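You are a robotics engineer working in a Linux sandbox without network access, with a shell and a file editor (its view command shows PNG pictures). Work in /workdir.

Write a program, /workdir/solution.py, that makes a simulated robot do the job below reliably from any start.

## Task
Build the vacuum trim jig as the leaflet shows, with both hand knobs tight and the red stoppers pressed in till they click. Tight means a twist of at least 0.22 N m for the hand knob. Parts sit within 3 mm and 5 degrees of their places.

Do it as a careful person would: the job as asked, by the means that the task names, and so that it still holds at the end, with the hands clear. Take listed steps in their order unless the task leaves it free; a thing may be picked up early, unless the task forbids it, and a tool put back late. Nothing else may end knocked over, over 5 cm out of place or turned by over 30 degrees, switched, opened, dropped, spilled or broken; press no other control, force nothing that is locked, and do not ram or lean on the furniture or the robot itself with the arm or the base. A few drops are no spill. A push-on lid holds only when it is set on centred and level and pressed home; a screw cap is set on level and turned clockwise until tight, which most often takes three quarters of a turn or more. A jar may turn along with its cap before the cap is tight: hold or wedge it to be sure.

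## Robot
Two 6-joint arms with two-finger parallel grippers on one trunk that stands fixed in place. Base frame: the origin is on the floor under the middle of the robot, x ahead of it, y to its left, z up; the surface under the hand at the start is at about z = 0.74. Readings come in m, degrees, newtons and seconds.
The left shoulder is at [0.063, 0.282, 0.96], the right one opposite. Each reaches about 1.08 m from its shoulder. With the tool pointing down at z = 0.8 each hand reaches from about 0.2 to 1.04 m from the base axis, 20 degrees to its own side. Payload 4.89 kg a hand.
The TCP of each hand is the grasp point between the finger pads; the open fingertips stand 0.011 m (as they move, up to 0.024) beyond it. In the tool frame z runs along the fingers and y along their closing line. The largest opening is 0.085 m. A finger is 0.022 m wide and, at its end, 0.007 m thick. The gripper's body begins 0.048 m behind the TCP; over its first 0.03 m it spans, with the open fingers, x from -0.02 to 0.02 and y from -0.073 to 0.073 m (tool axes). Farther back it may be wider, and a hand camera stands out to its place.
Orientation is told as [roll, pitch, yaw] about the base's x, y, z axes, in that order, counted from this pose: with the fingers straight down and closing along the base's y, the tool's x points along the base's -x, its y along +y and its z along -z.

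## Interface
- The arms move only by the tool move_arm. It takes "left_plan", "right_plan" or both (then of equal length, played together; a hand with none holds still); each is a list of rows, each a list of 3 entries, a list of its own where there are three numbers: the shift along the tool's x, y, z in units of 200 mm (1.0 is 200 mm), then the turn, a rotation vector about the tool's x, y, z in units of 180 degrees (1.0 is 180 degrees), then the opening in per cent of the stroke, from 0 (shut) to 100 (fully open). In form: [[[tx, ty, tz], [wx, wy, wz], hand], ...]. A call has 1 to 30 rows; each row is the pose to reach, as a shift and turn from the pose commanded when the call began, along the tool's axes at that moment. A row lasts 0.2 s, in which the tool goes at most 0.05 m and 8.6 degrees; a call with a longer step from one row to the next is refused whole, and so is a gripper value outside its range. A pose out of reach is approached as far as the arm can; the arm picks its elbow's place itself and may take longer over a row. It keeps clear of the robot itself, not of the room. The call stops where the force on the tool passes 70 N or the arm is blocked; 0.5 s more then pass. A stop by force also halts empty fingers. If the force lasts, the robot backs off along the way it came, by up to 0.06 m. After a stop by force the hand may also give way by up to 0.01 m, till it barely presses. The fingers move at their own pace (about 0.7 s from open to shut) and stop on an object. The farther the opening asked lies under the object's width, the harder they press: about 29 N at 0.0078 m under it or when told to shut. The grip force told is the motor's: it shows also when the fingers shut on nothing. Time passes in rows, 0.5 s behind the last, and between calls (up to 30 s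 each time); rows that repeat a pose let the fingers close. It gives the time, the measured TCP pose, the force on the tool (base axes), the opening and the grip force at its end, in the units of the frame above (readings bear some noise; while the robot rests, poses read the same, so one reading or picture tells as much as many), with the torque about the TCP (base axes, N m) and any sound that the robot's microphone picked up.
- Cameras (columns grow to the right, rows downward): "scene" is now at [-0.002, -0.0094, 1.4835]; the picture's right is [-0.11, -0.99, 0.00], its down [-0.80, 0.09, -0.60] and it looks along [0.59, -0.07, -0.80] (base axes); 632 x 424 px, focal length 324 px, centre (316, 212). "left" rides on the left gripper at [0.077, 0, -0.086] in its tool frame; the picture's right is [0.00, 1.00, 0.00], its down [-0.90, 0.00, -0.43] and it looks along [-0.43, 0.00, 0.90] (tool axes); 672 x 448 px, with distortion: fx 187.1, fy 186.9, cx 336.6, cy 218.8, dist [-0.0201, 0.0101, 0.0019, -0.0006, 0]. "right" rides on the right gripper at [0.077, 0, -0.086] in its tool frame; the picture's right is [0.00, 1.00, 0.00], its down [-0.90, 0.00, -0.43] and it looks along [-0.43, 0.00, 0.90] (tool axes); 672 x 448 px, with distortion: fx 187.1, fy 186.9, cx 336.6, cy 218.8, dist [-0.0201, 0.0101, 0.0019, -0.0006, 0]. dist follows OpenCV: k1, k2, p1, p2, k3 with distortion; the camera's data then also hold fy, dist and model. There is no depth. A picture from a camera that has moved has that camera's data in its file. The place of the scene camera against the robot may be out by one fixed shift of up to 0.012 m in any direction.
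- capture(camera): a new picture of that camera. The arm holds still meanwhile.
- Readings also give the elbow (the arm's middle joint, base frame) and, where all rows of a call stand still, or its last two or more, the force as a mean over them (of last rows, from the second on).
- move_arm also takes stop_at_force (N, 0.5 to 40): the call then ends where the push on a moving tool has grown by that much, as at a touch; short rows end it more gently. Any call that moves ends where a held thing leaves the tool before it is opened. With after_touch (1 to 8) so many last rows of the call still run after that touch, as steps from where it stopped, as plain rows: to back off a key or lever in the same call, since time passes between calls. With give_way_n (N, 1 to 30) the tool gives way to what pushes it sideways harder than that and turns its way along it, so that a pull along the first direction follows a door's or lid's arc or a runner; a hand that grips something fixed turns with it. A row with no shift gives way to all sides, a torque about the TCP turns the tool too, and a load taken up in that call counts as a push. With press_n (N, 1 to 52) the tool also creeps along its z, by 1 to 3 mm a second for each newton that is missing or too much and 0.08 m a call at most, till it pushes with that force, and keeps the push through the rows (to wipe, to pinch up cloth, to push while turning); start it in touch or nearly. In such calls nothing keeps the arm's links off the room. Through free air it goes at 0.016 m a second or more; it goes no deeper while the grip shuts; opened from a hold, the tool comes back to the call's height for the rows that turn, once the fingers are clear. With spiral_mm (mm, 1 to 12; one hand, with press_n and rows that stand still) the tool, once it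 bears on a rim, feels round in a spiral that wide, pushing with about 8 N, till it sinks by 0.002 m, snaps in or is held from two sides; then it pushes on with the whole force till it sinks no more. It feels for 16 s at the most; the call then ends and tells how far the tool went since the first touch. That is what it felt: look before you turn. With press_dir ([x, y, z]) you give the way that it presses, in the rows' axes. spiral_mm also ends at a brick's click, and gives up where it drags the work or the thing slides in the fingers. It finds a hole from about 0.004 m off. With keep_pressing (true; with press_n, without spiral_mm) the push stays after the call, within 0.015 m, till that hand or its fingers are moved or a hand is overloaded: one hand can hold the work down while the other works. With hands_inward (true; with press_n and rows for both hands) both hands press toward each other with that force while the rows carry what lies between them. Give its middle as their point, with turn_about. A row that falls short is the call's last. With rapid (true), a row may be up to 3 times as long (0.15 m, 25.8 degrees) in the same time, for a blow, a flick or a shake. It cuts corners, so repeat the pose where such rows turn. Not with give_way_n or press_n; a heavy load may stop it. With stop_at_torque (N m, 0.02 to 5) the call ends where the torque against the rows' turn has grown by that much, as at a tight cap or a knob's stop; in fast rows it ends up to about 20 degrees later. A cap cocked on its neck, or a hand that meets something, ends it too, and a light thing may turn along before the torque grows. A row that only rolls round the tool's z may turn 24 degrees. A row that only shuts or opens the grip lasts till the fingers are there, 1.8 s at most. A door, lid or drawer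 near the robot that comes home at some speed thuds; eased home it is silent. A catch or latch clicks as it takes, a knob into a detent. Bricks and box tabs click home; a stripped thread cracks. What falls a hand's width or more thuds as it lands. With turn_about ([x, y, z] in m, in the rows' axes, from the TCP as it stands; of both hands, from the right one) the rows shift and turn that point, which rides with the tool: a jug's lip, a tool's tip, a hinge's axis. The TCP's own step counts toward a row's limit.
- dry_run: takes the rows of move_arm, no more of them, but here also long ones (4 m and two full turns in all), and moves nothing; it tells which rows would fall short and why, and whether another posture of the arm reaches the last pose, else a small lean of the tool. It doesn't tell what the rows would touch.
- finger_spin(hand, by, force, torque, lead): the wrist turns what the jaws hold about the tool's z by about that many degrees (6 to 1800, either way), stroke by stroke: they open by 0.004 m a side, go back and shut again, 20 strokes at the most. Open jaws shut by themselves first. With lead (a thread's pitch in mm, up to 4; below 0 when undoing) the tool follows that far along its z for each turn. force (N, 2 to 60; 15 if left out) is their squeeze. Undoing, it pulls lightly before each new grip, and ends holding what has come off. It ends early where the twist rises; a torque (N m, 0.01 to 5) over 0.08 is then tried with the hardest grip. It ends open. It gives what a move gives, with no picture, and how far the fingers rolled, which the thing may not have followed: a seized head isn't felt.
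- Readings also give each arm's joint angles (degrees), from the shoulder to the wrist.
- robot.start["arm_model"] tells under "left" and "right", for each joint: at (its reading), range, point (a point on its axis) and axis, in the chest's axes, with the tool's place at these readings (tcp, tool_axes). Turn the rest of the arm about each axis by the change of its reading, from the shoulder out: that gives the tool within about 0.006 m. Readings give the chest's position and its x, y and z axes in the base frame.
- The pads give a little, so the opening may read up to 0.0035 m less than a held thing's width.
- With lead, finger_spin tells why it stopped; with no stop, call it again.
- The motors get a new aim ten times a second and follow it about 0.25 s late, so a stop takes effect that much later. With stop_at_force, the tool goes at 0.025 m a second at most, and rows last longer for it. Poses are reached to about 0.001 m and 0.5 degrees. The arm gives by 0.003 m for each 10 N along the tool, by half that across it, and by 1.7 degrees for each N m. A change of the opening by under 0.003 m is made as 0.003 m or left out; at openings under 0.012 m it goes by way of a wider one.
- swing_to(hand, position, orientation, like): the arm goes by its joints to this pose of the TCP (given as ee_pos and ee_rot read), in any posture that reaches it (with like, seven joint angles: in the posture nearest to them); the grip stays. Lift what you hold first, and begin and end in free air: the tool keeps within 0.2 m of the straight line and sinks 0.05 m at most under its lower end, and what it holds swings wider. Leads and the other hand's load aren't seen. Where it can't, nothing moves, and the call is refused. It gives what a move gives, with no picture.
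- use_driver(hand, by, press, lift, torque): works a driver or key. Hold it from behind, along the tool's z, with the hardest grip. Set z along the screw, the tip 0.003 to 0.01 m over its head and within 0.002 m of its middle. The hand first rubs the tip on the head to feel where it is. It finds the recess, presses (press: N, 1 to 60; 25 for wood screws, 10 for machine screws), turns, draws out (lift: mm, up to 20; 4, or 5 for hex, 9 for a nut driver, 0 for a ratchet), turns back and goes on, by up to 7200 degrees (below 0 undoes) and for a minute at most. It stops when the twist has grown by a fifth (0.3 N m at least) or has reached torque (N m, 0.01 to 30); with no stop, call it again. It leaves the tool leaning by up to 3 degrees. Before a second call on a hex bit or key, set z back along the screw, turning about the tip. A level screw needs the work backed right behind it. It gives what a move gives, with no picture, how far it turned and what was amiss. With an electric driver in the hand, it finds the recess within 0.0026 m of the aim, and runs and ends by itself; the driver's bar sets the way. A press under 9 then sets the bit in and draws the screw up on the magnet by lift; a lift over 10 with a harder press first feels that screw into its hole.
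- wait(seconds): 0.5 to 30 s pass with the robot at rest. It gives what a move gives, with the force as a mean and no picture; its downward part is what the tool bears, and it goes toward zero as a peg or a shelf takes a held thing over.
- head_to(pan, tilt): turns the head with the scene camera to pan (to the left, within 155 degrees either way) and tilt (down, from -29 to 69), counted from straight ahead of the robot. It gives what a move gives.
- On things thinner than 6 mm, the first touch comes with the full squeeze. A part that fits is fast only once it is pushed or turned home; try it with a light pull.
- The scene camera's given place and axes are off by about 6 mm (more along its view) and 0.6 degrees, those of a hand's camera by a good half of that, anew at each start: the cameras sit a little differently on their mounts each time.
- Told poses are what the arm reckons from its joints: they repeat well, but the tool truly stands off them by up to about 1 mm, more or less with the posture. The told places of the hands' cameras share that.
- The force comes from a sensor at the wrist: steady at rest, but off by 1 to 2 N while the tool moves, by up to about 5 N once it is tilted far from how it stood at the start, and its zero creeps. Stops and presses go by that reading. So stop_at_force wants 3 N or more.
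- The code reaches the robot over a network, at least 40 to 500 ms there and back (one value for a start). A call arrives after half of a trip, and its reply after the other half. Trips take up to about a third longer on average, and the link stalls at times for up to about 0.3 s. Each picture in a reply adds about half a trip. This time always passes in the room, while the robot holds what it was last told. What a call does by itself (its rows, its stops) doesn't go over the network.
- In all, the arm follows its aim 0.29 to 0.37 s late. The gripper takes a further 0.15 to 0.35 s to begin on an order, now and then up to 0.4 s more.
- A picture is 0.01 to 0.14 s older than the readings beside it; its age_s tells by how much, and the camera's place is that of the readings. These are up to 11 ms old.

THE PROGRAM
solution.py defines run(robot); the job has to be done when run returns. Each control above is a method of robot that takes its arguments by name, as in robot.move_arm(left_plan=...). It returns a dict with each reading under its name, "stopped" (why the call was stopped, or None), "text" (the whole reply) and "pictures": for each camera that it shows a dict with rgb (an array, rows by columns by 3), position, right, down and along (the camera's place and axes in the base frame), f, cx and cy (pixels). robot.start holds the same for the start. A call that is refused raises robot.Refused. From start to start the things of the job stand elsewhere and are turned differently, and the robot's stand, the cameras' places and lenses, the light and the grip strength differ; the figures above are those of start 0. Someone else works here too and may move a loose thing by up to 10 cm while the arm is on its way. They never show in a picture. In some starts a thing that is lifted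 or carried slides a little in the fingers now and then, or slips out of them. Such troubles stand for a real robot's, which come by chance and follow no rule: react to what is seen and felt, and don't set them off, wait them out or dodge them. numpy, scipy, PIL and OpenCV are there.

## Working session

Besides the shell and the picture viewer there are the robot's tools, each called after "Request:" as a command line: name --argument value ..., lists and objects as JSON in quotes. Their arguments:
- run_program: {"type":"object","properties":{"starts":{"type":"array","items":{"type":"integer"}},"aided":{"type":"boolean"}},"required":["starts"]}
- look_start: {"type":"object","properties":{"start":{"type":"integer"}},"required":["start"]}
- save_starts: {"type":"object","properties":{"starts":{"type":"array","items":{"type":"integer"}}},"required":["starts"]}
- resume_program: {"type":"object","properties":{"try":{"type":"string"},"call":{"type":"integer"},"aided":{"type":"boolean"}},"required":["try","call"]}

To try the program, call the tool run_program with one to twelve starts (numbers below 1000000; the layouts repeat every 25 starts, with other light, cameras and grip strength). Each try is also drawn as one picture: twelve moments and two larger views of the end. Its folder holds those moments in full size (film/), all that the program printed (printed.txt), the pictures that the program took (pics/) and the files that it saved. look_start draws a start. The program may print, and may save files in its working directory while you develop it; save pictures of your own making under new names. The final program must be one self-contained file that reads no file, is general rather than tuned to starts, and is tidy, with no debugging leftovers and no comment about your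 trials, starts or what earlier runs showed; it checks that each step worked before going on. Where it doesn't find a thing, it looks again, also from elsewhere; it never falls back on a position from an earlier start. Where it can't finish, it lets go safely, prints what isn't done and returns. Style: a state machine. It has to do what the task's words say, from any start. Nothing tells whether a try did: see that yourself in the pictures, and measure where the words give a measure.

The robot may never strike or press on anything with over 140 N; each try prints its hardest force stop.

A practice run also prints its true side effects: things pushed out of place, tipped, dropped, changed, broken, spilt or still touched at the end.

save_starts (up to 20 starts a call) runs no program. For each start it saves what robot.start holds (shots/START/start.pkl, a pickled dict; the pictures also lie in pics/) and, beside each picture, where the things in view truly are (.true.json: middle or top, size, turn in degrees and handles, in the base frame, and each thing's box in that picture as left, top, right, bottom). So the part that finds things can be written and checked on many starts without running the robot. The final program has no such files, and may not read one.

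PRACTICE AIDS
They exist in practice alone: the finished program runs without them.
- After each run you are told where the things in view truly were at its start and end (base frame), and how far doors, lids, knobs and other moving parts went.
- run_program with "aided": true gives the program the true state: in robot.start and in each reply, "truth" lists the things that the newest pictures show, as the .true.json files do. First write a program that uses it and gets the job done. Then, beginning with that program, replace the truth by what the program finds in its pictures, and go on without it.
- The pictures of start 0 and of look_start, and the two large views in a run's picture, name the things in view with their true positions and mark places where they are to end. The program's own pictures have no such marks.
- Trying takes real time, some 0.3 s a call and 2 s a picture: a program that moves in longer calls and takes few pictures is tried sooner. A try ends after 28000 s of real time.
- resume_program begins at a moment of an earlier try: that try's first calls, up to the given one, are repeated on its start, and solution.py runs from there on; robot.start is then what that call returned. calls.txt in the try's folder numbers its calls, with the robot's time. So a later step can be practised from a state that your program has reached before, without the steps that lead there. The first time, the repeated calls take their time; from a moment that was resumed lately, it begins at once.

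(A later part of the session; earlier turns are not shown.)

View /workdir/view/a.png

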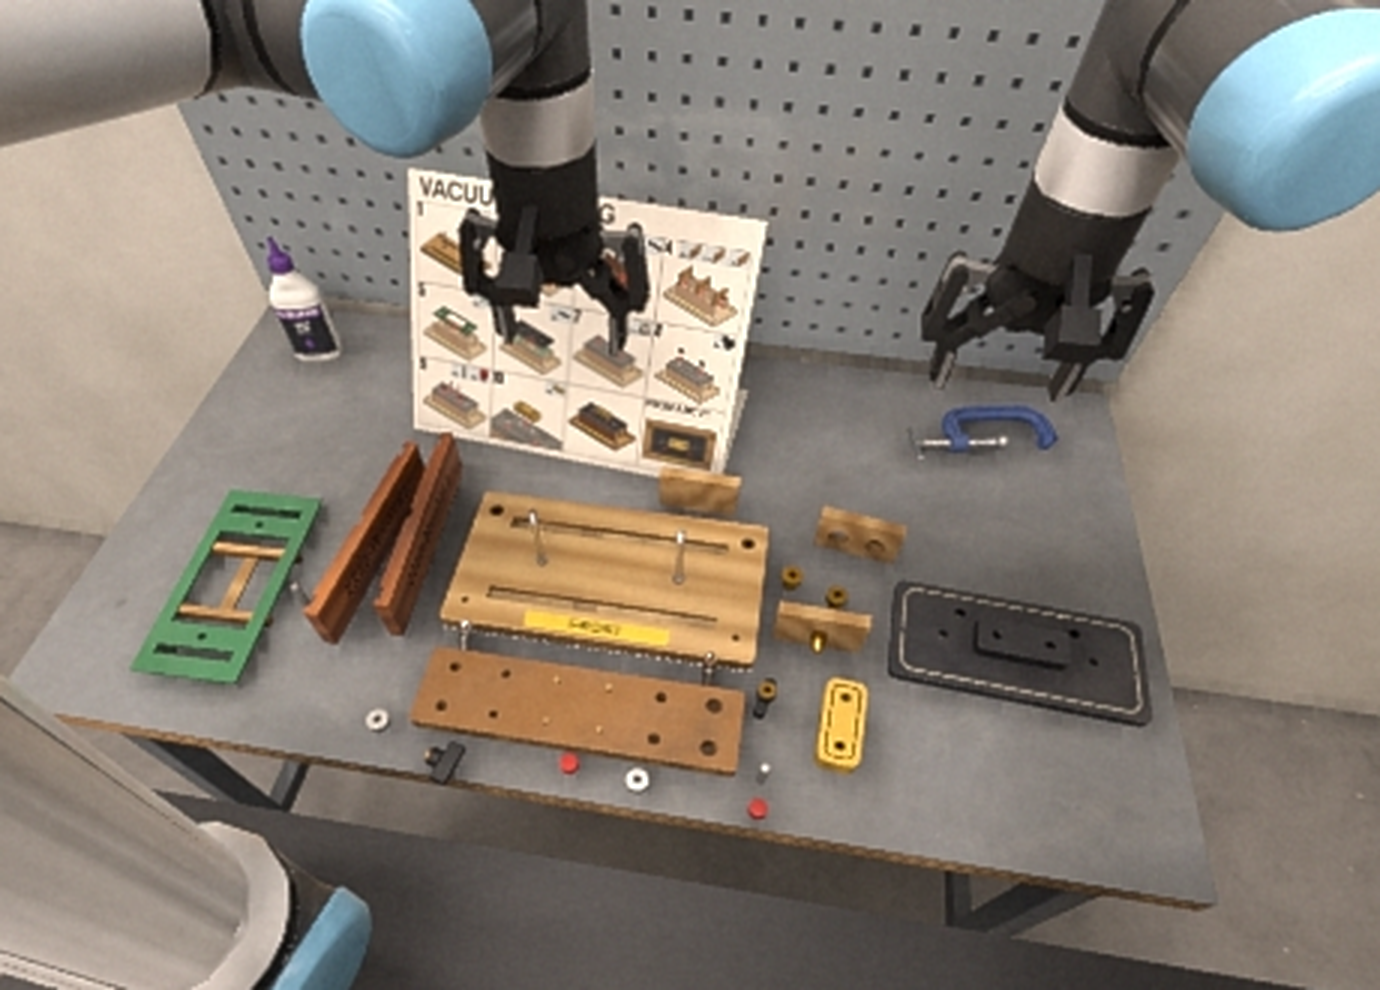

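```bash
cd /workdir; mkdir -p src; cat > src/xlib.py <<'E'
import numpy as np, time, os, pickle, json
from scipy.spatial.transform import Rotation as Rot
R0=np.diag([-1.,1.,-1.])
def rot_of(rpy): return Rot.from_euler('xyz',rpy,degrees=True).as_matrix()@R0
def rpy_of(R): return Rot.from_matrix(R@R0).as_euler('xyz',degrees=True)
class X:
    def __init__(s,robot):
        s.r=robot; s.last=robot.start; s.open={'left':100,'right':100}; s.n=0
    def pose(s,h): return np.array(s.last[h+'_ee_pos']),rot_of(s.last[h+'_ee_rot'])
    def go(s,h,p,R,op=None,step=0.045,ang=8.0,**kw):
        p=np.array(p,float)
        if op is not None: s.open[h]=op
        while True:
            p0,Ra=s.pose(h)
            d=Ra.T@(p-p0); w=Rot.from_matrix(Ra.T@R).as_rotvec()
            n=max(1,int(np.ceil(max(np.linalg.norm(d)/step,np.degrees(np.linalg.norm(w))/ang))))
            rows=[[list(d*i/n/0.2),list(w*i/n/np.pi),s.open[h]] for i in range(1,min(n,30)+1)]
            t=time.time()
            s.last=s.r.move_arm(**{h+'_plan':rows},**kw)
            if n<=30 or s.last['stopped']: break
        print('go',h,p.round(4),rpy_of(R).round(1),'->',s.last[h+'_ee_pos'],s.last[h+'_ee_rot'],s.last['stopped'],list(s.last['pictures']),'clock',s.last['clock'],'real %.1f'%(time.time()-t))
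        return s.last
    def cap(s,c,name):
        t=time.time()
        r=s.r.capture(camera=c); s.last={**s.last,**r}
        pickle.dump({k:v for k,v in r.items()},open(name+'.pkl','wb'))
        print('cap',name,'real %.1f'%(time.time()-t))
        return r
CAM=np.array([0.077,0,-0.086])
E
cat > src/x1.py <<'E'
def run(robot):
    print(os.getcwd(), os.listdir('.'), os.path.exists('/workdir/src'), [a for a in dir(robot) if a[0]!='_'])
    x=X(robot)
    r=x.go('right',[0.45,-0.45,1.05],rot_of([0,0,0]))
    print(r['text']); print(r.keys())
    # leaflet views
    for i,(p,pitch) in enumerate([([0.58,0.18,0.97],-30),([0.65,0.25,0.96],-30),([0.65,0.10,0.96],-30),([0.63,0.25,0.89],-30),([0.63,0.10,0.89],-30)]):
        x.go('left',p,rot_of([0,pitch,0]))
        r=x.cap('left',f'leaf{i}')
    print(r['text']); print(json.dumps(r.get('truth'))[:3000])
    x.go('left',[0.52,0.15,0.95],rot_of([0,0,0]))
    x.cap('left','base0')
E
cat src/xlib.py src/x1.py > solution.py
python3 - <<'E'
import json,numpy as np
c=json.load(open('/workdir/shots/10/pics/000_scene.json'))
def ray(u,v): return np.array(c['along'])+(u-316)/c['f']*np.array(c['right'])+(v-212)/c['f']*np.array(c['down'])
for u,v in [(412,431),(720,478),(410,170),(768,222)]:
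    d=ray(100+u/3,v/3); p=np.array(c['position'])
    for z in [0.74,0.9,0.95,1.0]: print(u,v,z,(p+d*(z-p[2])/d[2]).round(3))
E
```

```text
412 431 0.74 [0.724 0.479 0.74 ]
412 431 0.9 [0.565 0.378 0.9  ]
412 431 0.95 [0.516 0.347 0.95 ]
412 431 1.0 [0.466 0.315 1.   ]
720 478 0.74 [0.711 0.044 0.74 ]
720 478 0.9 [0.555 0.038 0.9  ]
720 478 0.95 [0.506 0.035 0.95 ]
720 478 1.0 [0.457 0.033 1.   ]
410 170 0.74 [1.399 0.723 0.74 ]
410 170 0.9 [1.093 0.569 0.9  ]
410 170 0.95 [0.998 0.521 0.95 ]
410 170 1.0 [0.902 0.473 1.   ]
768 222 0.74 [1.339 0.038 0.74 ]
768 222 0.9 [1.047 0.032 0.9  ]
768 222 0.95 [0.955 0.031 0.95 ]
768 222 1.0 [0.864 0.029 1.   ]
```

```bash
cd /workdir; cat > src/x1.py <<'E'
def run(robot):
    print(os.getcwd(), os.listdir('.'), os.path.exists('/workdir/src'), [a for a in dir(robot) if a[0]!='_'])
    x=X(robot)
    r=x.go('right',[0.45,-0.45,1.05],rot_of([0,0,0]))
    print(r['text']); print(r.keys())
    R=rot_of([0,-50,0]); n=np.array([-0.85,0,0.52])
    def view(y,t,d,name):
        P=np.array([0.71+0.52*t,y,0.74+0.85*t]); x.go('left',P+d*n-R@CAM,R); return x.cap('left',name)
    view(0.26,0.2,0.26,'leafall')
    for t,ys in [(0.24,[0.42,0.31,0.2,0.1]),(0.155,[0.1,0.2,0.31,0.42]),(0.08,[0.42,0.31,0.2,0.1])]:
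        for y in ys: r=view(y,t,0.145,f'leaf_{t}_{y}')
    print(r['text']); print(json.dumps(r.get('truth'))[:3000])
    x.go('left',[0.52,0.15,1.0],rot_of([0,-30,0]))
    x.go('left',[0.52,0.15,0.9],rot_of([0,0,0]))
    x.cap('left','base0')
E
cat src/xlib.py src/x1.py > solution.py
```

```text
(no output)
```

Request:
run_program --starts '[10]' --aided true

```text
start 10: the program ran to its end; ended at 29 s after 30 calls; force stops 8, the hardest at 108 N; side effects: fx knob0 on the floor; fx glue was pushed out of place; picture: runs/004_start10/film.png
truly, at the start (base frame, m): jig base middle [0.503, 0.15, 0.797], turned -90.0 degrees; long wall middle [0.498, 0.432, 0.771], turned -5.0 degrees; long wall middle [0.521, 0.379, 0.771], turned 2.0 degrees; plain end wall middle [0.637, 0.065, 0.767], turned -3.0 degrees; holed baffle middle [0.6, -0.13, 0.767], turned 171.0 degrees; hose end wall middle [0.452, -0.091, 0.767], turned 178.0 degrees; fiber gasket middle [0.425, 0.58, 0.756], turned 2.0 degrees; resin nest middle [0.484, -0.31, 0.754], turned 86.0 degrees; crown block middle [0.358, -0.122, 0.751], turned -5.0 degrees; dowel pin middle [0.289, -0.047, 0.757], turned 79.0 degrees; spacer ring middle [0.285, 0.355, 0.745], turned 157.0 degrees; tooling ball middle [0.397, 0.021, 0.758], turned 34.0 degrees; flanged bushing middle [0.514, -0.11, 0.752], turned -111.0 degrees; dowel pin middle [0.416, 0.493, 0.757], turned 30.0 degrees; spacer ring middle [0.265, 0.076, 0.745], turned -143.0 degrees; tooling ball middle [0.393, 0.291, 0.757], turned 65.0 degrees
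truly, at the end (base frame, m): jig base middle [0.472, 0.134, 0.797], turned -84.0 degrees; long wall middle [0.493, 0.444, 0.771], turned 0.0 degrees; long wall middle [0.494, 0.4, 0.771], turned 13.0 degrees; plain end wall middle [0.619, 0.07, 0.767], turned 2.0 degrees; holed baffle middle [0.6, -0.13, 0.767], turned 171.0 degrees; hose end wall middle [0.452, -0.091, 0.767], turned 178.0 degrees; fiber gasket middle [0.425, 0.58, 0.756], turned 2.0 degrees; resin nest middle [0.484, -0.31, 0.754], turned 86.0 degrees; crown block middle [0.358, -0.122, 0.751], turned -5.0 degrees; dowel pin middle [0.289, -0.047, 0.757], turned 79.0 degrees; spacer ring middle [0.285, 0.355, 0.745], turned 157.0 degrees; tooling ball middle [0.383, -0.012, 0.748], turned -161.0 degrees; flanged bushing middle [0.514, -0.11, 0.752], turned -111.0 degrees; spacer ring middle [0.264, 0.076, 0.745], turned -144.0 degrees; tooling ball middle [0.353, 0.278, 0.748], turned 2.0 degrees; flanged bushing middle [0.533, -0.058, 0.752], turned 79.0 degrees
", "centre": [0.498, 0.137, 0.797], "size": [0.35, 0.19, 0.113], "yaw": -91.0, "tilt": 0, "foot_top_z": [0.74, 0.853]}, {"name": "long wall", "centre": [0.493, 0.444, 0.771], "size": [0.26, 0.016, 0.063], "yaw": 0.0, "tilt": 0, "foot_top_z": [0.74, 0.803]}, {"name": "long wall", "centre": [0.494, 0.4, 0.771], "size": [0.26, 0.016, 0.063], "yaw": 13.0, "tilt": 0, "foot_top_z": [0.74, 0.803]}, {"name": "plain end wall", "centre": [0.619, 0.07, 0.767], "size": [0.015, 0.097, 0.055], "yaw": 2.0, "tilt": 0, "foot_top_z": [0.74, 0.795]}, {"name": "holed baffle", "centre": [0.6, -0.13, 0.767], "size": [0.015, 0.097, 0.055], "yaw": 171.0, "tilt": 0, "foot_top_z": [0.74, 0.795]}, {"name": "hose end wall", "centre": [0.452, -0.091, 0.767], "size":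 [0.037, 0.097, 0.055], "yaw": 178.0, "tilt": 0, "foot_top_z": [0.74, 0.795]}, {"name": "fiber gasket", "centre": [0.425, 0.58, 0.756], "size": [0.26, 0.12, 0.004], "yaw": 2.0, "tilt": 0, "foot_top_z": [0.754, 0.758]}, {"name": "resin nest", "centre": [0.484, -0.31, 0.754], "size": [0.27, 0.128, 0.028], "yaw": 86.0, "tilt": 0, "foot_top_z": [0.74, 0.768]}, {"name": "crown block", "centre": [0.358, -0.122, 0.751], "size": [0.096, 0.042, 0.022], "yaw": -5.0, "tilt": 0, "foot_top_z": [0.74, 0.762]}, {"name": "dowel pin", "centre": [0.289, -0.047, 0.757], "size": [0.01, 0.01, 0.034], "yaw": 79.0, "tilt": 0, "foot_top_z": [0.74, 0.774]}, {"name": "spacer ring", "centre": [0.285, 0.355, 0.745], "size": [0.022, 0.022, 0.01], "yaw": 157.0, "tilt": 0, "foot_top_z": [0.74, 0.75]}, {"name": "tooling ball", "centre": [0.386, -0.012, 0.748], "size": [0.016, 0.016, 0.04], "yaw": -31.0, "tilt": 92, "foot_top_z": [0.739, 0.757]}, {"name": "flanged bushing", "centre": [0.514, -0.11, 0.752], "size": [0.024, 0.024, 0.024], "yaw": -111.0, "tilt": 0, "foot_top_z": [0.74, 0.764]}, {"name": "spacer ring", "centre": [0.265, 0.076, 0.745], "size": [0.022, 0.022, 0.01], "yaw": -143.0, "tilt": 0, "foot_top_z": [0.74, 0.75]}, {"name": "tooling ball", "centre": [0.391, 0.287, 0.758], "size": [0.016, 0.016, 0.04], "yaw": 58.0, "tilt": 38, "foot_top_z": [0.735, 0.78]}, {"name": "flanged bushing", "centre": [0.533, -0.058, 0.752], "size": [0.024, 0.024, 0.024], "yaw": 79.0, "tilt": 0, "foot_top_z": [0.74, 0.764]}]
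go left [0.52 0.15 1.  ] [  0. -30.   0.] -> [0.5193, 0.1527, 0.9956] [0.7, -30.5, -1.1] None [] clock 26.4 real 3.1
go left [0.52 0.15 0.9 ] [0. 0. 0.] -> [0.5196, 0.1503, 0.8998] [-0.3, 0.1, 0.2] None [] clock 28.7 real 1.8
cap base0 real 1.0
```

```bash
cd /workdir; ls runs/004_start10 runs/004_start10/*/; cut -c1-220 runs/004_start10/printed.txt; cat runs/004_start10/calls.txt | cut -c1-200 | head -20
```

```text
runs/004_start10:
base0.pkl
calls.txt
film
film.png
leaf_0.08_0.1.pkl
leaf_0.08_0.2.pkl
leaf_0.08_0.31.pkl
leaf_0.08_0.42.pkl
leaf_0.155_0.1.pkl
leaf_0.155_0.2.pkl
leaf_0.155_0.31.pkl
leaf_0.155_0.42.pkl
leaf_0.24_0.1.pkl
leaf_0.24_0.2.pkl
leaf_0.24_0.31.pkl
leaf_0.24_0.42.pkl
leafall.pkl
pics
printed.txt
solution.py

runs/004_start10/film/:
00_0s.png
01_7s.png
02_7s.png
03_12s.png
04_12s.png
05_18s.png
06_18s.png
07_24s.png
08_24s.png
09_29s.png
10_29s.png
11_29s.png

runs/004_start10/pics/:
000_left.json
000_left.png
000_right.json
000_right.png
000_scene.json
000_scene.png
003_left.json
003_left.png
006_left.json
006_left.png
008_left.json
008_left.png
010_left.json
010_left.png
013_left.json
013_left.png
015_left.json
015_left.png
017_left.json
017_left.png
019_left.json
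019_left.png
022_left.json
022_left.png
024_left.json
024_left.png
026_left.json
026_left.png
028_left.json
028_left.png
031_left.json
031_left.png
035_left.json
035_left.png
/workdir/runs/004_start10 ['.link', 'solution.py', 'printed.txt', 'pics'] True ['Refused', 'start']
go right [ 0.45 -0.45  1.05] [0. 0. 0.] -> [0.4496, -0.45, 1.0493] [0.3, -0.1, 0.0] None [] clock 2.1 real 1.6
clock: 2.1
left_ee_pos: [0.5301, 0.1833, 1.0572]
left_ee_rot: [0.0, 0.0, 0.0]
left_ft_force: [-0.8, -0.2, -0.3]
left_torque: [0.04, -0.11, 0.0]
left_width: 0.0852
left_grip_force: 0.1
left_joint angles: [12.0, 3.5, 0.0, 99.0, 102.5, 90.0, 12.0]
left_elbow: [0.084, 0.4079, 1.3838]
right_ee_pos: [0.4496, -0.45, 1.0493]
right_ee_rot: [0.3, -0.1, 0.0]
right_ft_force: [-0.1, 0.7, -0.2]
right_torque: [-0.12, 0.0, -0.02]
right_width: 0.0852
right_grip_force: 0.1
right_joint angles: [-24.7, -16.1, 0.0, 117.4, 101.3, 89.7, -24.6]
right_elbow: [-0.0439, -0.3641, 1.368]
right joints allow a turn about the tool's z of: [200.0, -150.0]
chest position: [0.0001, 0.0001, 0.9602]
chest axes: [[1.0, -0.0001, 0.0], [0.0001, 1.0, 0.0], [0.0, 0.0, 1.0]]
head pan, tilt: [10.1, 57.8]
dict_keys(['stopped', 'text', 'clock', 'left_ee_pos', 'left_ee_rot', 'left_ft_force', 'left_torque', 'left_width', 'left_grip_force', 'left_joint angles', 'left_elbow', 'right_ee_pos', 'right_ee_rot', 'right_ft_force', '
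go left [0.7084 0.26   1.0489] [  0. -50.   0.] -> [0.708, 0.2605, 1.0483] [0.3, -49.7, -0.4] None [] clock 4.3 real 1.8
cap leafall real 0.9
go left [0.8269 0.42   1.0231] [  0. -50.   0.] -> [0.8269, 0.4196, 1.0237] [-0.2, -50.3, 0.1] None [] clock 7.0 real 1.8
cap leaf_0.24_0.42 real 0.9
go left [0.8269 0.31   1.0231] [  0. -50.   0.] -> [0.8265, 0.309, 1.0234] [-0.2, -49.9, 0.3] None [] clock 8.5 real 1.1
cap leaf_0.24_0.31 real 0.8
go left [0.8269 0.2    1.0231] [  0. -50.   0.] -> [0.8282, 0.2014, 1.0225] [-0.1, -50.2, 0.1] None [] clock 10.7 real 1.5
cap leaf_0.24_0.2 real 0.8
go left [0.8269 0.1    1.0231] [  0. -50.   0.] -> [0.8269, 0.1001, 1.0239] [0.1, -50.0, 0.2] None [] clock 12.2 real 0.9
cap leaf_0.24_0.1 real 0.9
go left [0.7827 0.1    0.9509] [  0. -50.   0.] -> [0.7988, 0.1005, 1.0117] [-9.2, -53.9, 9.4] stopped in row 2 (left hand): the force on the tool passed its limit at 108 N (the readings are from after the stop); the com
cap leaf_0.155_0.1 real 0.8
go left [0.7827 0.2    0.9509] [  0. -50.   0.] -> [0.7886, 0.1667, 1.0081] [-7.3, -54.1, 7.0] stopped in row 3 (left hand): the force on the tool passed its limit at 96 N (the readings are from after the stop); the comm
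cap leaf_0.155_0.2 real 0.8
go left [0.7827 0.31   0.9509] [  0. -50.   0.] -> [0.7845, 0.269, 1.0016] [-6.4, -52.6, 6.6] stopped in row 4 (left hand): the force on the tool passed its limit at 94 N (the readings are from after the stop); the comma
cap leaf_0.155_0.31 real 0.8
go left [0.7827 0.42   0.9509] [  0. -50.   0.] -> [0.7831, 0.3717, 1.0007] [-5.2, -52.6, 6.6] stopped in row 4 (left hand): the force on the tool passed its limit at 94 N (the readings are from after the stop); the comm
cap leaf_0.155_0.42 real 1.1
go left [0.7437 0.42   0.8871] [  0. -50.   0.] -> [0.7762, 0.379, 0.9996] [-7.6, -53.4, 8.2] stopped in row 3 (left hand): the force on the tool passed its limit at 80 N (the readings are from after the stop); the comma
cap leaf_0.08_0.42 real 0.8
go left [0.7437 0.31   0.8871] [  0. -50.   0.] -> [0.7712, 0.3667, 0.9983] [-5.6, -54.9, 8.0] stopped in row 3 (left hand): the force on the tool passed its limit at 108 N (the readings are from after the stop); the com
cap leaf_0.08_0.31 real 0.8
go left [0.7437 0.2    0.8871] [  0. -50.   0.] -> [0.764, 0.3239, 0.9966] [-3.4, -55.3, 7.6] stopped in row 4 (left hand): the force on the tool passed its limit at 82 N (the readings are from after the stop); the comma
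cap leaf_0.08_0.2 real 0.7
go left [0.7437 0.1    0.8871] [  0. -50.   0.] -> [0.7585, 0.274, 0.9979] [-2.1, -55.2, 7.7] stopped in row 4 (left hand): the force on the tool passed its limit at 86 N (the readings are from after the stop); the comma
cap leaf_0.08_0.1 real 0.9
taken
[{"name": "jig base", "centre": [0.498, 0.137, 0.797], "size": [0.35, 0.19, 0.113], "yaw": -91.0, "tilt": 0, "foot_top_z": [0.74, 0.853]}, {"name": "long wall", "centre": [0.493, 0.444, 0.771], "size": [0.26, 0.016, 0.06
go left [0.52 0.15 1.  ] [  0. -30.   0.] -> [0.5193, 0.1527, 0.9956] [0.7, -30.5, -1.1] None [] clock 26.4 real 3.1
go left [0.52 0.15 0.9 ] [0. 0. 0.] -> [0.5196, 0.1503, 0.8998] [-0.3, 0.1, 0.2] None [] clock 28.7 real 1.8
cap base0 real 1.0
1 2.1 s move_arm
2 4.3 s move_arm
3 4.4 s capture
4 7.0 s move_arm
5 7.0 s capture
6 8.5 s move_arm
7 8.6 s capture
8 10.7 s move_arm
9 10.8 s capture
10 12.2 s move_arm
11 12.3 s capture
12 13.5 s move_arm
13 13.6 s capture
14 15.0 s move_arm
15 15.1 s capture
16 16.6 s move_arm
17 16.7 s capture
18 18.3 s move_arm
19 18.4 s capture
20 19.6 s move_arm
```

View /workdir/runs/004_start10/film.png

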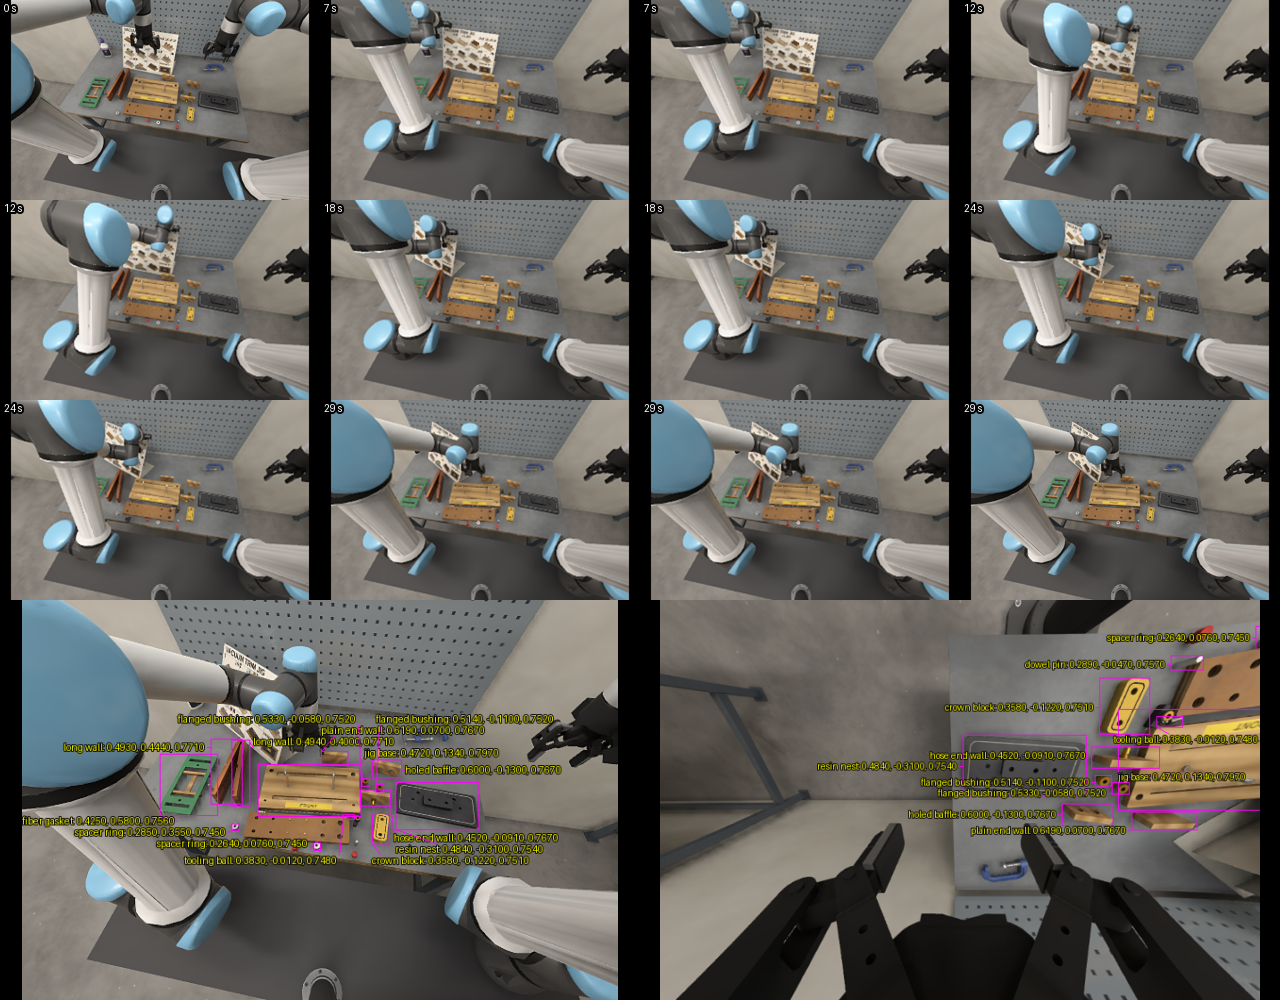

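```bash
cd /workdir; python3 - <<'E'
from PIL import Image
import glob
fs=sorted(glob.glob('runs/004_start10/pics/0*_left.png'))[1:7]
W=Image.new('RGB',(672*3,448*2))
for i,f in enumerate(fs): W.paste(Image.open(f).rotate(180),((i%3)*672,(i//3)*448))
W.save('view/a.png')
E
```

```text
(no output)
```

View /workdir/view/a.png

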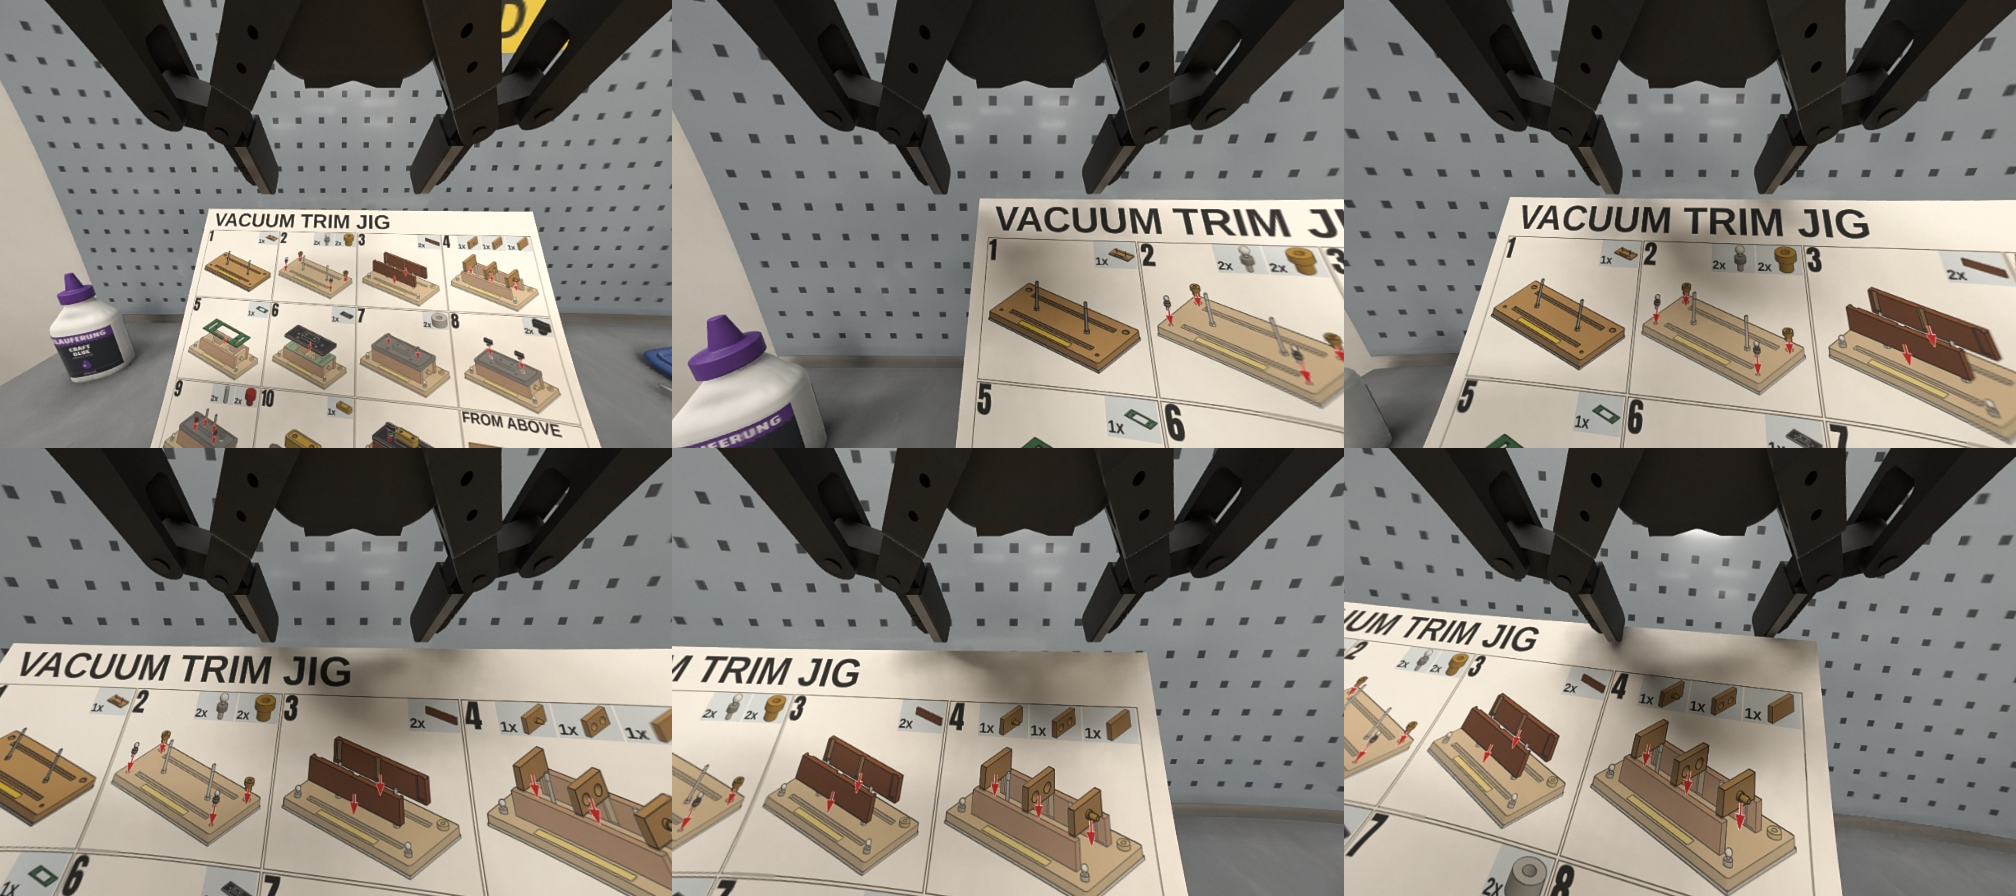

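```bash
cd /workdir; cat > tools/geo.py <<'E'
import json,numpy as np,cv2
def loadcam(f):
    c=json.load(open(f)); return {k:(np.array(v) if isinstance(v,list) else v) for k,v in c.items()}
def ray(c,u,v):
    if 'dist' in c:
        K=np.array([[c['f'],0,c['cx']],[0,c['fy'],c['cy']],[0,0,1]])
        x,y=cv2.undistortPointsIter(np.array([[[u,v]]],float),K,np.array(c['dist'],float),None,None,(3,30,1e-9))[0,0]
    else: x,y=(u-c['cx'])/c['f'],(v-c['cy'])/c['f']
    d=c['along']+x*c['right']+y*c['down']; return d/np.linalg.norm(d)
def tri(obs):
    A=np.zeros((3,3));b=np.zeros(3)
    for c,u,v in obs:
        d=ray(c,u,v);M=np.eye(3)-np.outer(d,d);A+=M;b+=M@c['position']
    return np.linalg.solve(A,b)
def onz(c,u,v,z):
    d=ray(c,u,v); return c['position']+d*(z-c['position'][2])/d[2]
E
python3 - <<'E'
import sys; sys.path.insert(0,'tools')
from geo import *
P='runs/004_start10/pics/'
a=loadcam(P+'003_left.json');b=loadcam(P+'006_left.json');s=loadcam(P+'000_scene.json')
r=lambda c,u,v:(c,671-u,447-v)
print(tri([r(a,208,208),r(b,307,198)]), tri([r(a,208,208),(s,100+410/3,170/3)]))
print(tri([r(a,533,211),(s,100+768/3,222/3)]))
print(tri([r(a,195,308),r(b,313,398)]))
E
```

```text
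[0.85737205 0.44087515 1.00638699] [0.90513078 0.47371769 0.99882884]
[0.81546407 0.02561233 1.01591706]
[0.79232383 0.43355791 0.89150741]
```

```bash
cd /workdir; cat > src/x1.py <<'E'
def run(robot):
    x=X(robot)
    r=x.go('right',[0.45,-0.45,1.05],rot_of([0,0,0]))
    R=rot_of([0,-45,0]); n=np.array([-0.906,0,0.42])
    def view(y,t,d,name):
        P=np.array([0.715+0.42*t+(y-0.25)*0.07,y,0.74+0.906*t]); x.go('left',P+d*n-R@CAM,R); return x.cap('left',name)
    view(0.24,0.2,0.26,'leafall')
    for t,ys in [(0.19,[0.40,0.3,0.2,0.09]),(0.10,[0.09,0.2,0.3,0.40])]:
        for y in ys: r=view(y,t,0.155,f'leaf_{t}_{y}')
    x.go('left',[0.55,0.3,1.0],rot_of([0,-30,0]))
    # close views of parts: camera above point
    def top(h,p,zc,name,yaw=0,pitch=0):
        R=rot_of([0,pitch,yaw]); x.go(h,np.array([p[0],p[1],zc])-R@CAM,R); x.cap(h,name)
    top('left',[0.47,0.15],0.99,'base0')
    top('left',[0.47,0.27],0.97,'base1')
    top('left',[0.47,0.03],0.97,'base2')
    top('left',[0.36,0.05],0.93,'rack0')
    top('left',[0.36,0.25],0.93,'rack1')
    top('left',[0.27,0.12],0.89,'small0')
    top('left',[0.26,0.28],0.89,'small1')
    top('left',[0.45,0.33],0.97,'wall0')
    top('left',[0.45,0.41],0.93,'wall1')
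    top('left',[0.45,0.50],0.93,'wall2')
    top('left',[0.40,0.58],0.93,'gasket0')
    top('left',[0.28,0.58],0.90,'gasket1')
    top('left',[0.42,0.74],0.90,'gasket2',yaw=-90)
    x.go('left',[0.45,0.6,1.05],rot_of([0,0,0]))
    top('right',[0.45,-0.31],0.93,'nest0')
    top('right',[0.36,-0.31],0.9,'nest1')
    top('right',[0.34,-0.12],0.92,'crown0')
    top('right',[0.27,-0.05],0.89,'small2')
    top('right',[0.42,-0.09],0.92,'hose0')
    top('right',[0.52,-0.1],0.92,'baffle0')
E
cat src/xlib.py src/x1.py > solution.py
```

```text
(no output)
```

Request:
run_program --starts '[10]' --aided true

```text
start 10: the program ran to its end; ended at 53 s after 59 calls; force stops 0; side effects: none; picture: runs/005_start10/film.png
truly, at the start (base frame, m): jig base middle [0.503, 0.15, 0.797], turned -90.0 degrees; long wall middle [0.498, 0.432, 0.771], turned -5.0 degrees; long wall middle [0.521, 0.379, 0.771], turned 2.0 degrees; plain end wall middle [0.637, 0.065, 0.767], turned -3.0 degrees; holed baffle middle [0.6, -0.13, 0.767], turned 171.0 degrees; hose end wall middle [0.452, -0.091, 0.767], turned 178.0 degrees; fiber gasket middle [0.425, 0.58, 0.756], turned 2.0 degrees; resin nest middle [0.484, -0.31, 0.754], turned 86.0 degrees; crown block middle [0.358, -0.122, 0.751], turned -5.0 degrees; dowel pin middle [0.289, -0.047, 0.757], turned 79.0 degrees; spacer ring middle [0.285, 0.355, 0.745], turned 157.0 degrees; tooling ball middle [0.397, 0.021, 0.758], turned 34.0 degrees; flanged bushing middle [0.514, -0.11, 0.752], turned -111.0 degrees; dowel pin middle [0.416, 0.493, 0.757], turned 30.0 degrees; spacer ring middle [0.265, 0.076, 0.745], turned -143.0 degrees; tooling ball middle [0.393, 0.291, 0.757], turned 65.0 degrees
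truly, at the end (base frame, m): jig base middle [0.503, 0.15, 0.797], turned -90.0 degrees; long wall middle [0.498, 0.432, 0.771], turned -5.0 degrees; long wall middle [0.521, 0.379, 0.771], turned 2.0 degrees; plain end wall middle [0.637, 0.065, 0.767], turned -3.0 degrees; holed baffle middle [0.6, -0.13, 0.767], turned 171.0 degrees; hose end wall middle [0.452, -0.091, 0.767], turned 178.0 degrees; fiber gasket middle [0.425, 0.58, 0.756], turned 2.0 degrees; resin nest middle [0.484, -0.31, 0.754], turned 86.0 degrees; crown block middle [0.358, -0.122, 0.751], turned -5.0 degrees; spacer ring middle [0.285, 0.355, 0.745], turned 157.0 degrees; tooling ball middle [0.397, 0.021, 0.758], turned 34.0 degrees; flanged bushing middle [0.514, -0.11, 0.752], turned -111.0 degrees; dowel pin middle [0.416, 0.493, 0.757], turned 30.0 degrees; spacer ring middle [0.265, 0.076, 0.745], turned -143.0 degrees; tooling ball middle [0.393, 0.291, 0.757], turned 65.0 degrees; flanged bushing middle [0.533, -0.058, 0.752], turned 79.0 degrees
.27  0.884] [0. 0. 0.] -> [0.5475, 0.2707, 0.8836] [0.0, 0.2, -0.2] None [] clock 21.1 real 1.0
cap base1 real 0.8
go left [0.547 0.03  0.884] [0. 0. 0.] -> [0.547, 0.0293, 0.8839] [0.3, 0.1, 0.1] None [] clock 23.1 real 1.6
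cap base2 real 1.0
go left [0.437 0.05  0.844] [0. 0. 0.] -> [0.4372, 0.0502, 0.8435] [-0.1, -0.2, 0.2] None [] clock 24.5 real 1.0
cap rack0 real 0.8
go left [0.437 0.25  0.844] [0. 0. 0.] -> [0.4373, 0.2501, 0.844] [-0.5, -0.2, 0.1] None [] clock 26.3 real 1.3
cap rack1 real 0.8
go left [0.347 0.12  0.804] [0. 0. 0.] -> [0.346, 0.1206, 0.8035] [0.3, -0.1, 0.0] None [] clock 28.0 real 0.9
cap small0 real 0.8
go left [0.337 0.28  0.804] [0. 0. 0.] -> [0.3379, 0.2792, 0.8034] [-0.3, -0.1, 0.0] None [] clock 29.6 real 1.2
cap small1 real 0.9
go left [0.527 0.33  0.884] [0. 0. 0.] -> [0.5284, 0.3293, 0.8835] [-0.1, 0.6, -0.1] None [] clock 31.4 real 1.2
cap wall0 real 0.8
go left [0.527 0.41  0.844] [0. 0. 0.] -> [0.5269, 0.4097, 0.8442] [0.4, 0.0, -0.1] None [] clock 32.6 real 1.0
cap wall1 real 0.8
go left [0.527 0.5   0.844] [0. 0. 0.] -> [0.5272, 0.5006, 0.844] [-0.1, -0.1, -0.1] None [] clock 34.1 real 0.8
cap wall2 real 0.8
go left [0.477 0.58  0.844] [0. 0. 0.] -> [0.4771, 0.58, 0.8441] [0.0, -0.2, -0.1] None [] clock 35.5 real 0.9
cap gasket0 real 0.8
go left [0.357 0.58  0.814] [0. 0. 0.] -> [0.3568, 0.5791, 0.8139] [0.1, -0.4, -0.1] None [] clock 36.9 real 1.0
cap gasket1 real 0.7
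go left [0.42  0.663 0.814] [  0.   0. -90.] -> [0.4198, 0.6641, 0.8138] [-0.7, 0.1, -89.8] None [] clock 40.2 real 1.6
cap gasket2 real 1.0
go left [0.45 0.6  1.05] [0. 0. 0.] -> [0.4484, 0.5998, 1.0504] [-0.2, 0.0, 0.0] None [] clock 43.4 real 2.0
go right [ 0.527 -0.31   0.844] [0. 0. 0.] -> [0.5271, -0.3095, 0.8444] [0.0, 0.1, 0.0] None [] clock 45.4 real 1.5
cap nest0 real 0.8
go right [ 0.437 -0.31   0.814] [0. 0. 0.] -> [0.4369, -0.3103, 0.8135] [0.0, -0.2, 0.0] None [] clock 46.8 real 1.2
cap nest1 real 0.9
go right [ 0.417 -0.12   0.834] [0. 0. 0.] -> [0.4173, -0.1203, 0.8343] [-0.2, 0.0, 0.0] None [] clock 48.7 real 1.2
cap crown0 real 1.0
go right [ 0.347 -0.05   0.804] [0. 0. 0.] -> [0.3467, -0.0496, 0.8041] [0.1, 0.0, -0.1] None [] clock 50.1 real 1.1
cap small2 real 0.8
go right [ 0.497 -0.09   0.834] [0. 0. 0.] -> [0.4975, -0.0903, 0.8336] [0.3, 0.3, 0.0] None [] clock 51.8 real 1.3
cap hose0 real 0.8
go right [ 0.597 -0.1    0.834] [0. 0. 0.] -> [0.597, -0.0994, 0.8344] [-0.3, -0.2, 0.0] None [] clock 53.2 real 1.0
cap baffle0 real 0.8
```

```bash
cd /workdir; cat > tools/mont.py <<'E'
import sys,pickle,numpy as np
from PIL import Image
# mont.py out cols scale crop(l,t,r,b or -) files...
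out,cols,sc,crop=sys.argv[1],int(sys.argv[2]),float(sys.argv[3]),sys.argv[4]
ims=[]
for f in sys.argv[5:]:
    if f.endswith('.pkl'):
        d=pickle.load(open(f,'rb')); p=list(d['pictures'].values())[0] if 'pictures' in d else d; im=Image.fromarray(p['rgb'])
    else: im=Image.open(f).convert('RGB')
    if im.size==(672,448): im=im.rotate(180)
    if crop!='-': im=im.crop(tuple(map(int,crop.split(','))))
    ims.append(im.resize((int(im.width*sc),int(im.height*sc)),Image.LANCZOS))
w=max(i.width for i in ims);h=max(i.height for i in ims)
W=Image.new('RGB',(w*cols,h*((len(ims)+cols-1)//cols)))
for i,im in enumerate(ims): W.paste(im,((i%cols)*w,(i//cols)*h))
W.save(out)
E
cd runs/005_start10; python3 ../../tools/mont.py ../../view/a.png 2 2 100,200,572,448 leaf_0.19_0.4.pkl leaf_0.19_0.3.pkl leaf_0.19_0.2.pkl leaf_0.19_0.09.pkl;  python3 ../../tools/mont.py ../../view/b.png 2 2 100,200,572,448 leaf_0.1_0.4.pkl leaf_0.1_0.3.pkl leaf_0.1_0.2.pkl leaf_0.1_0.09.pkl
```

```text
(no output)
```

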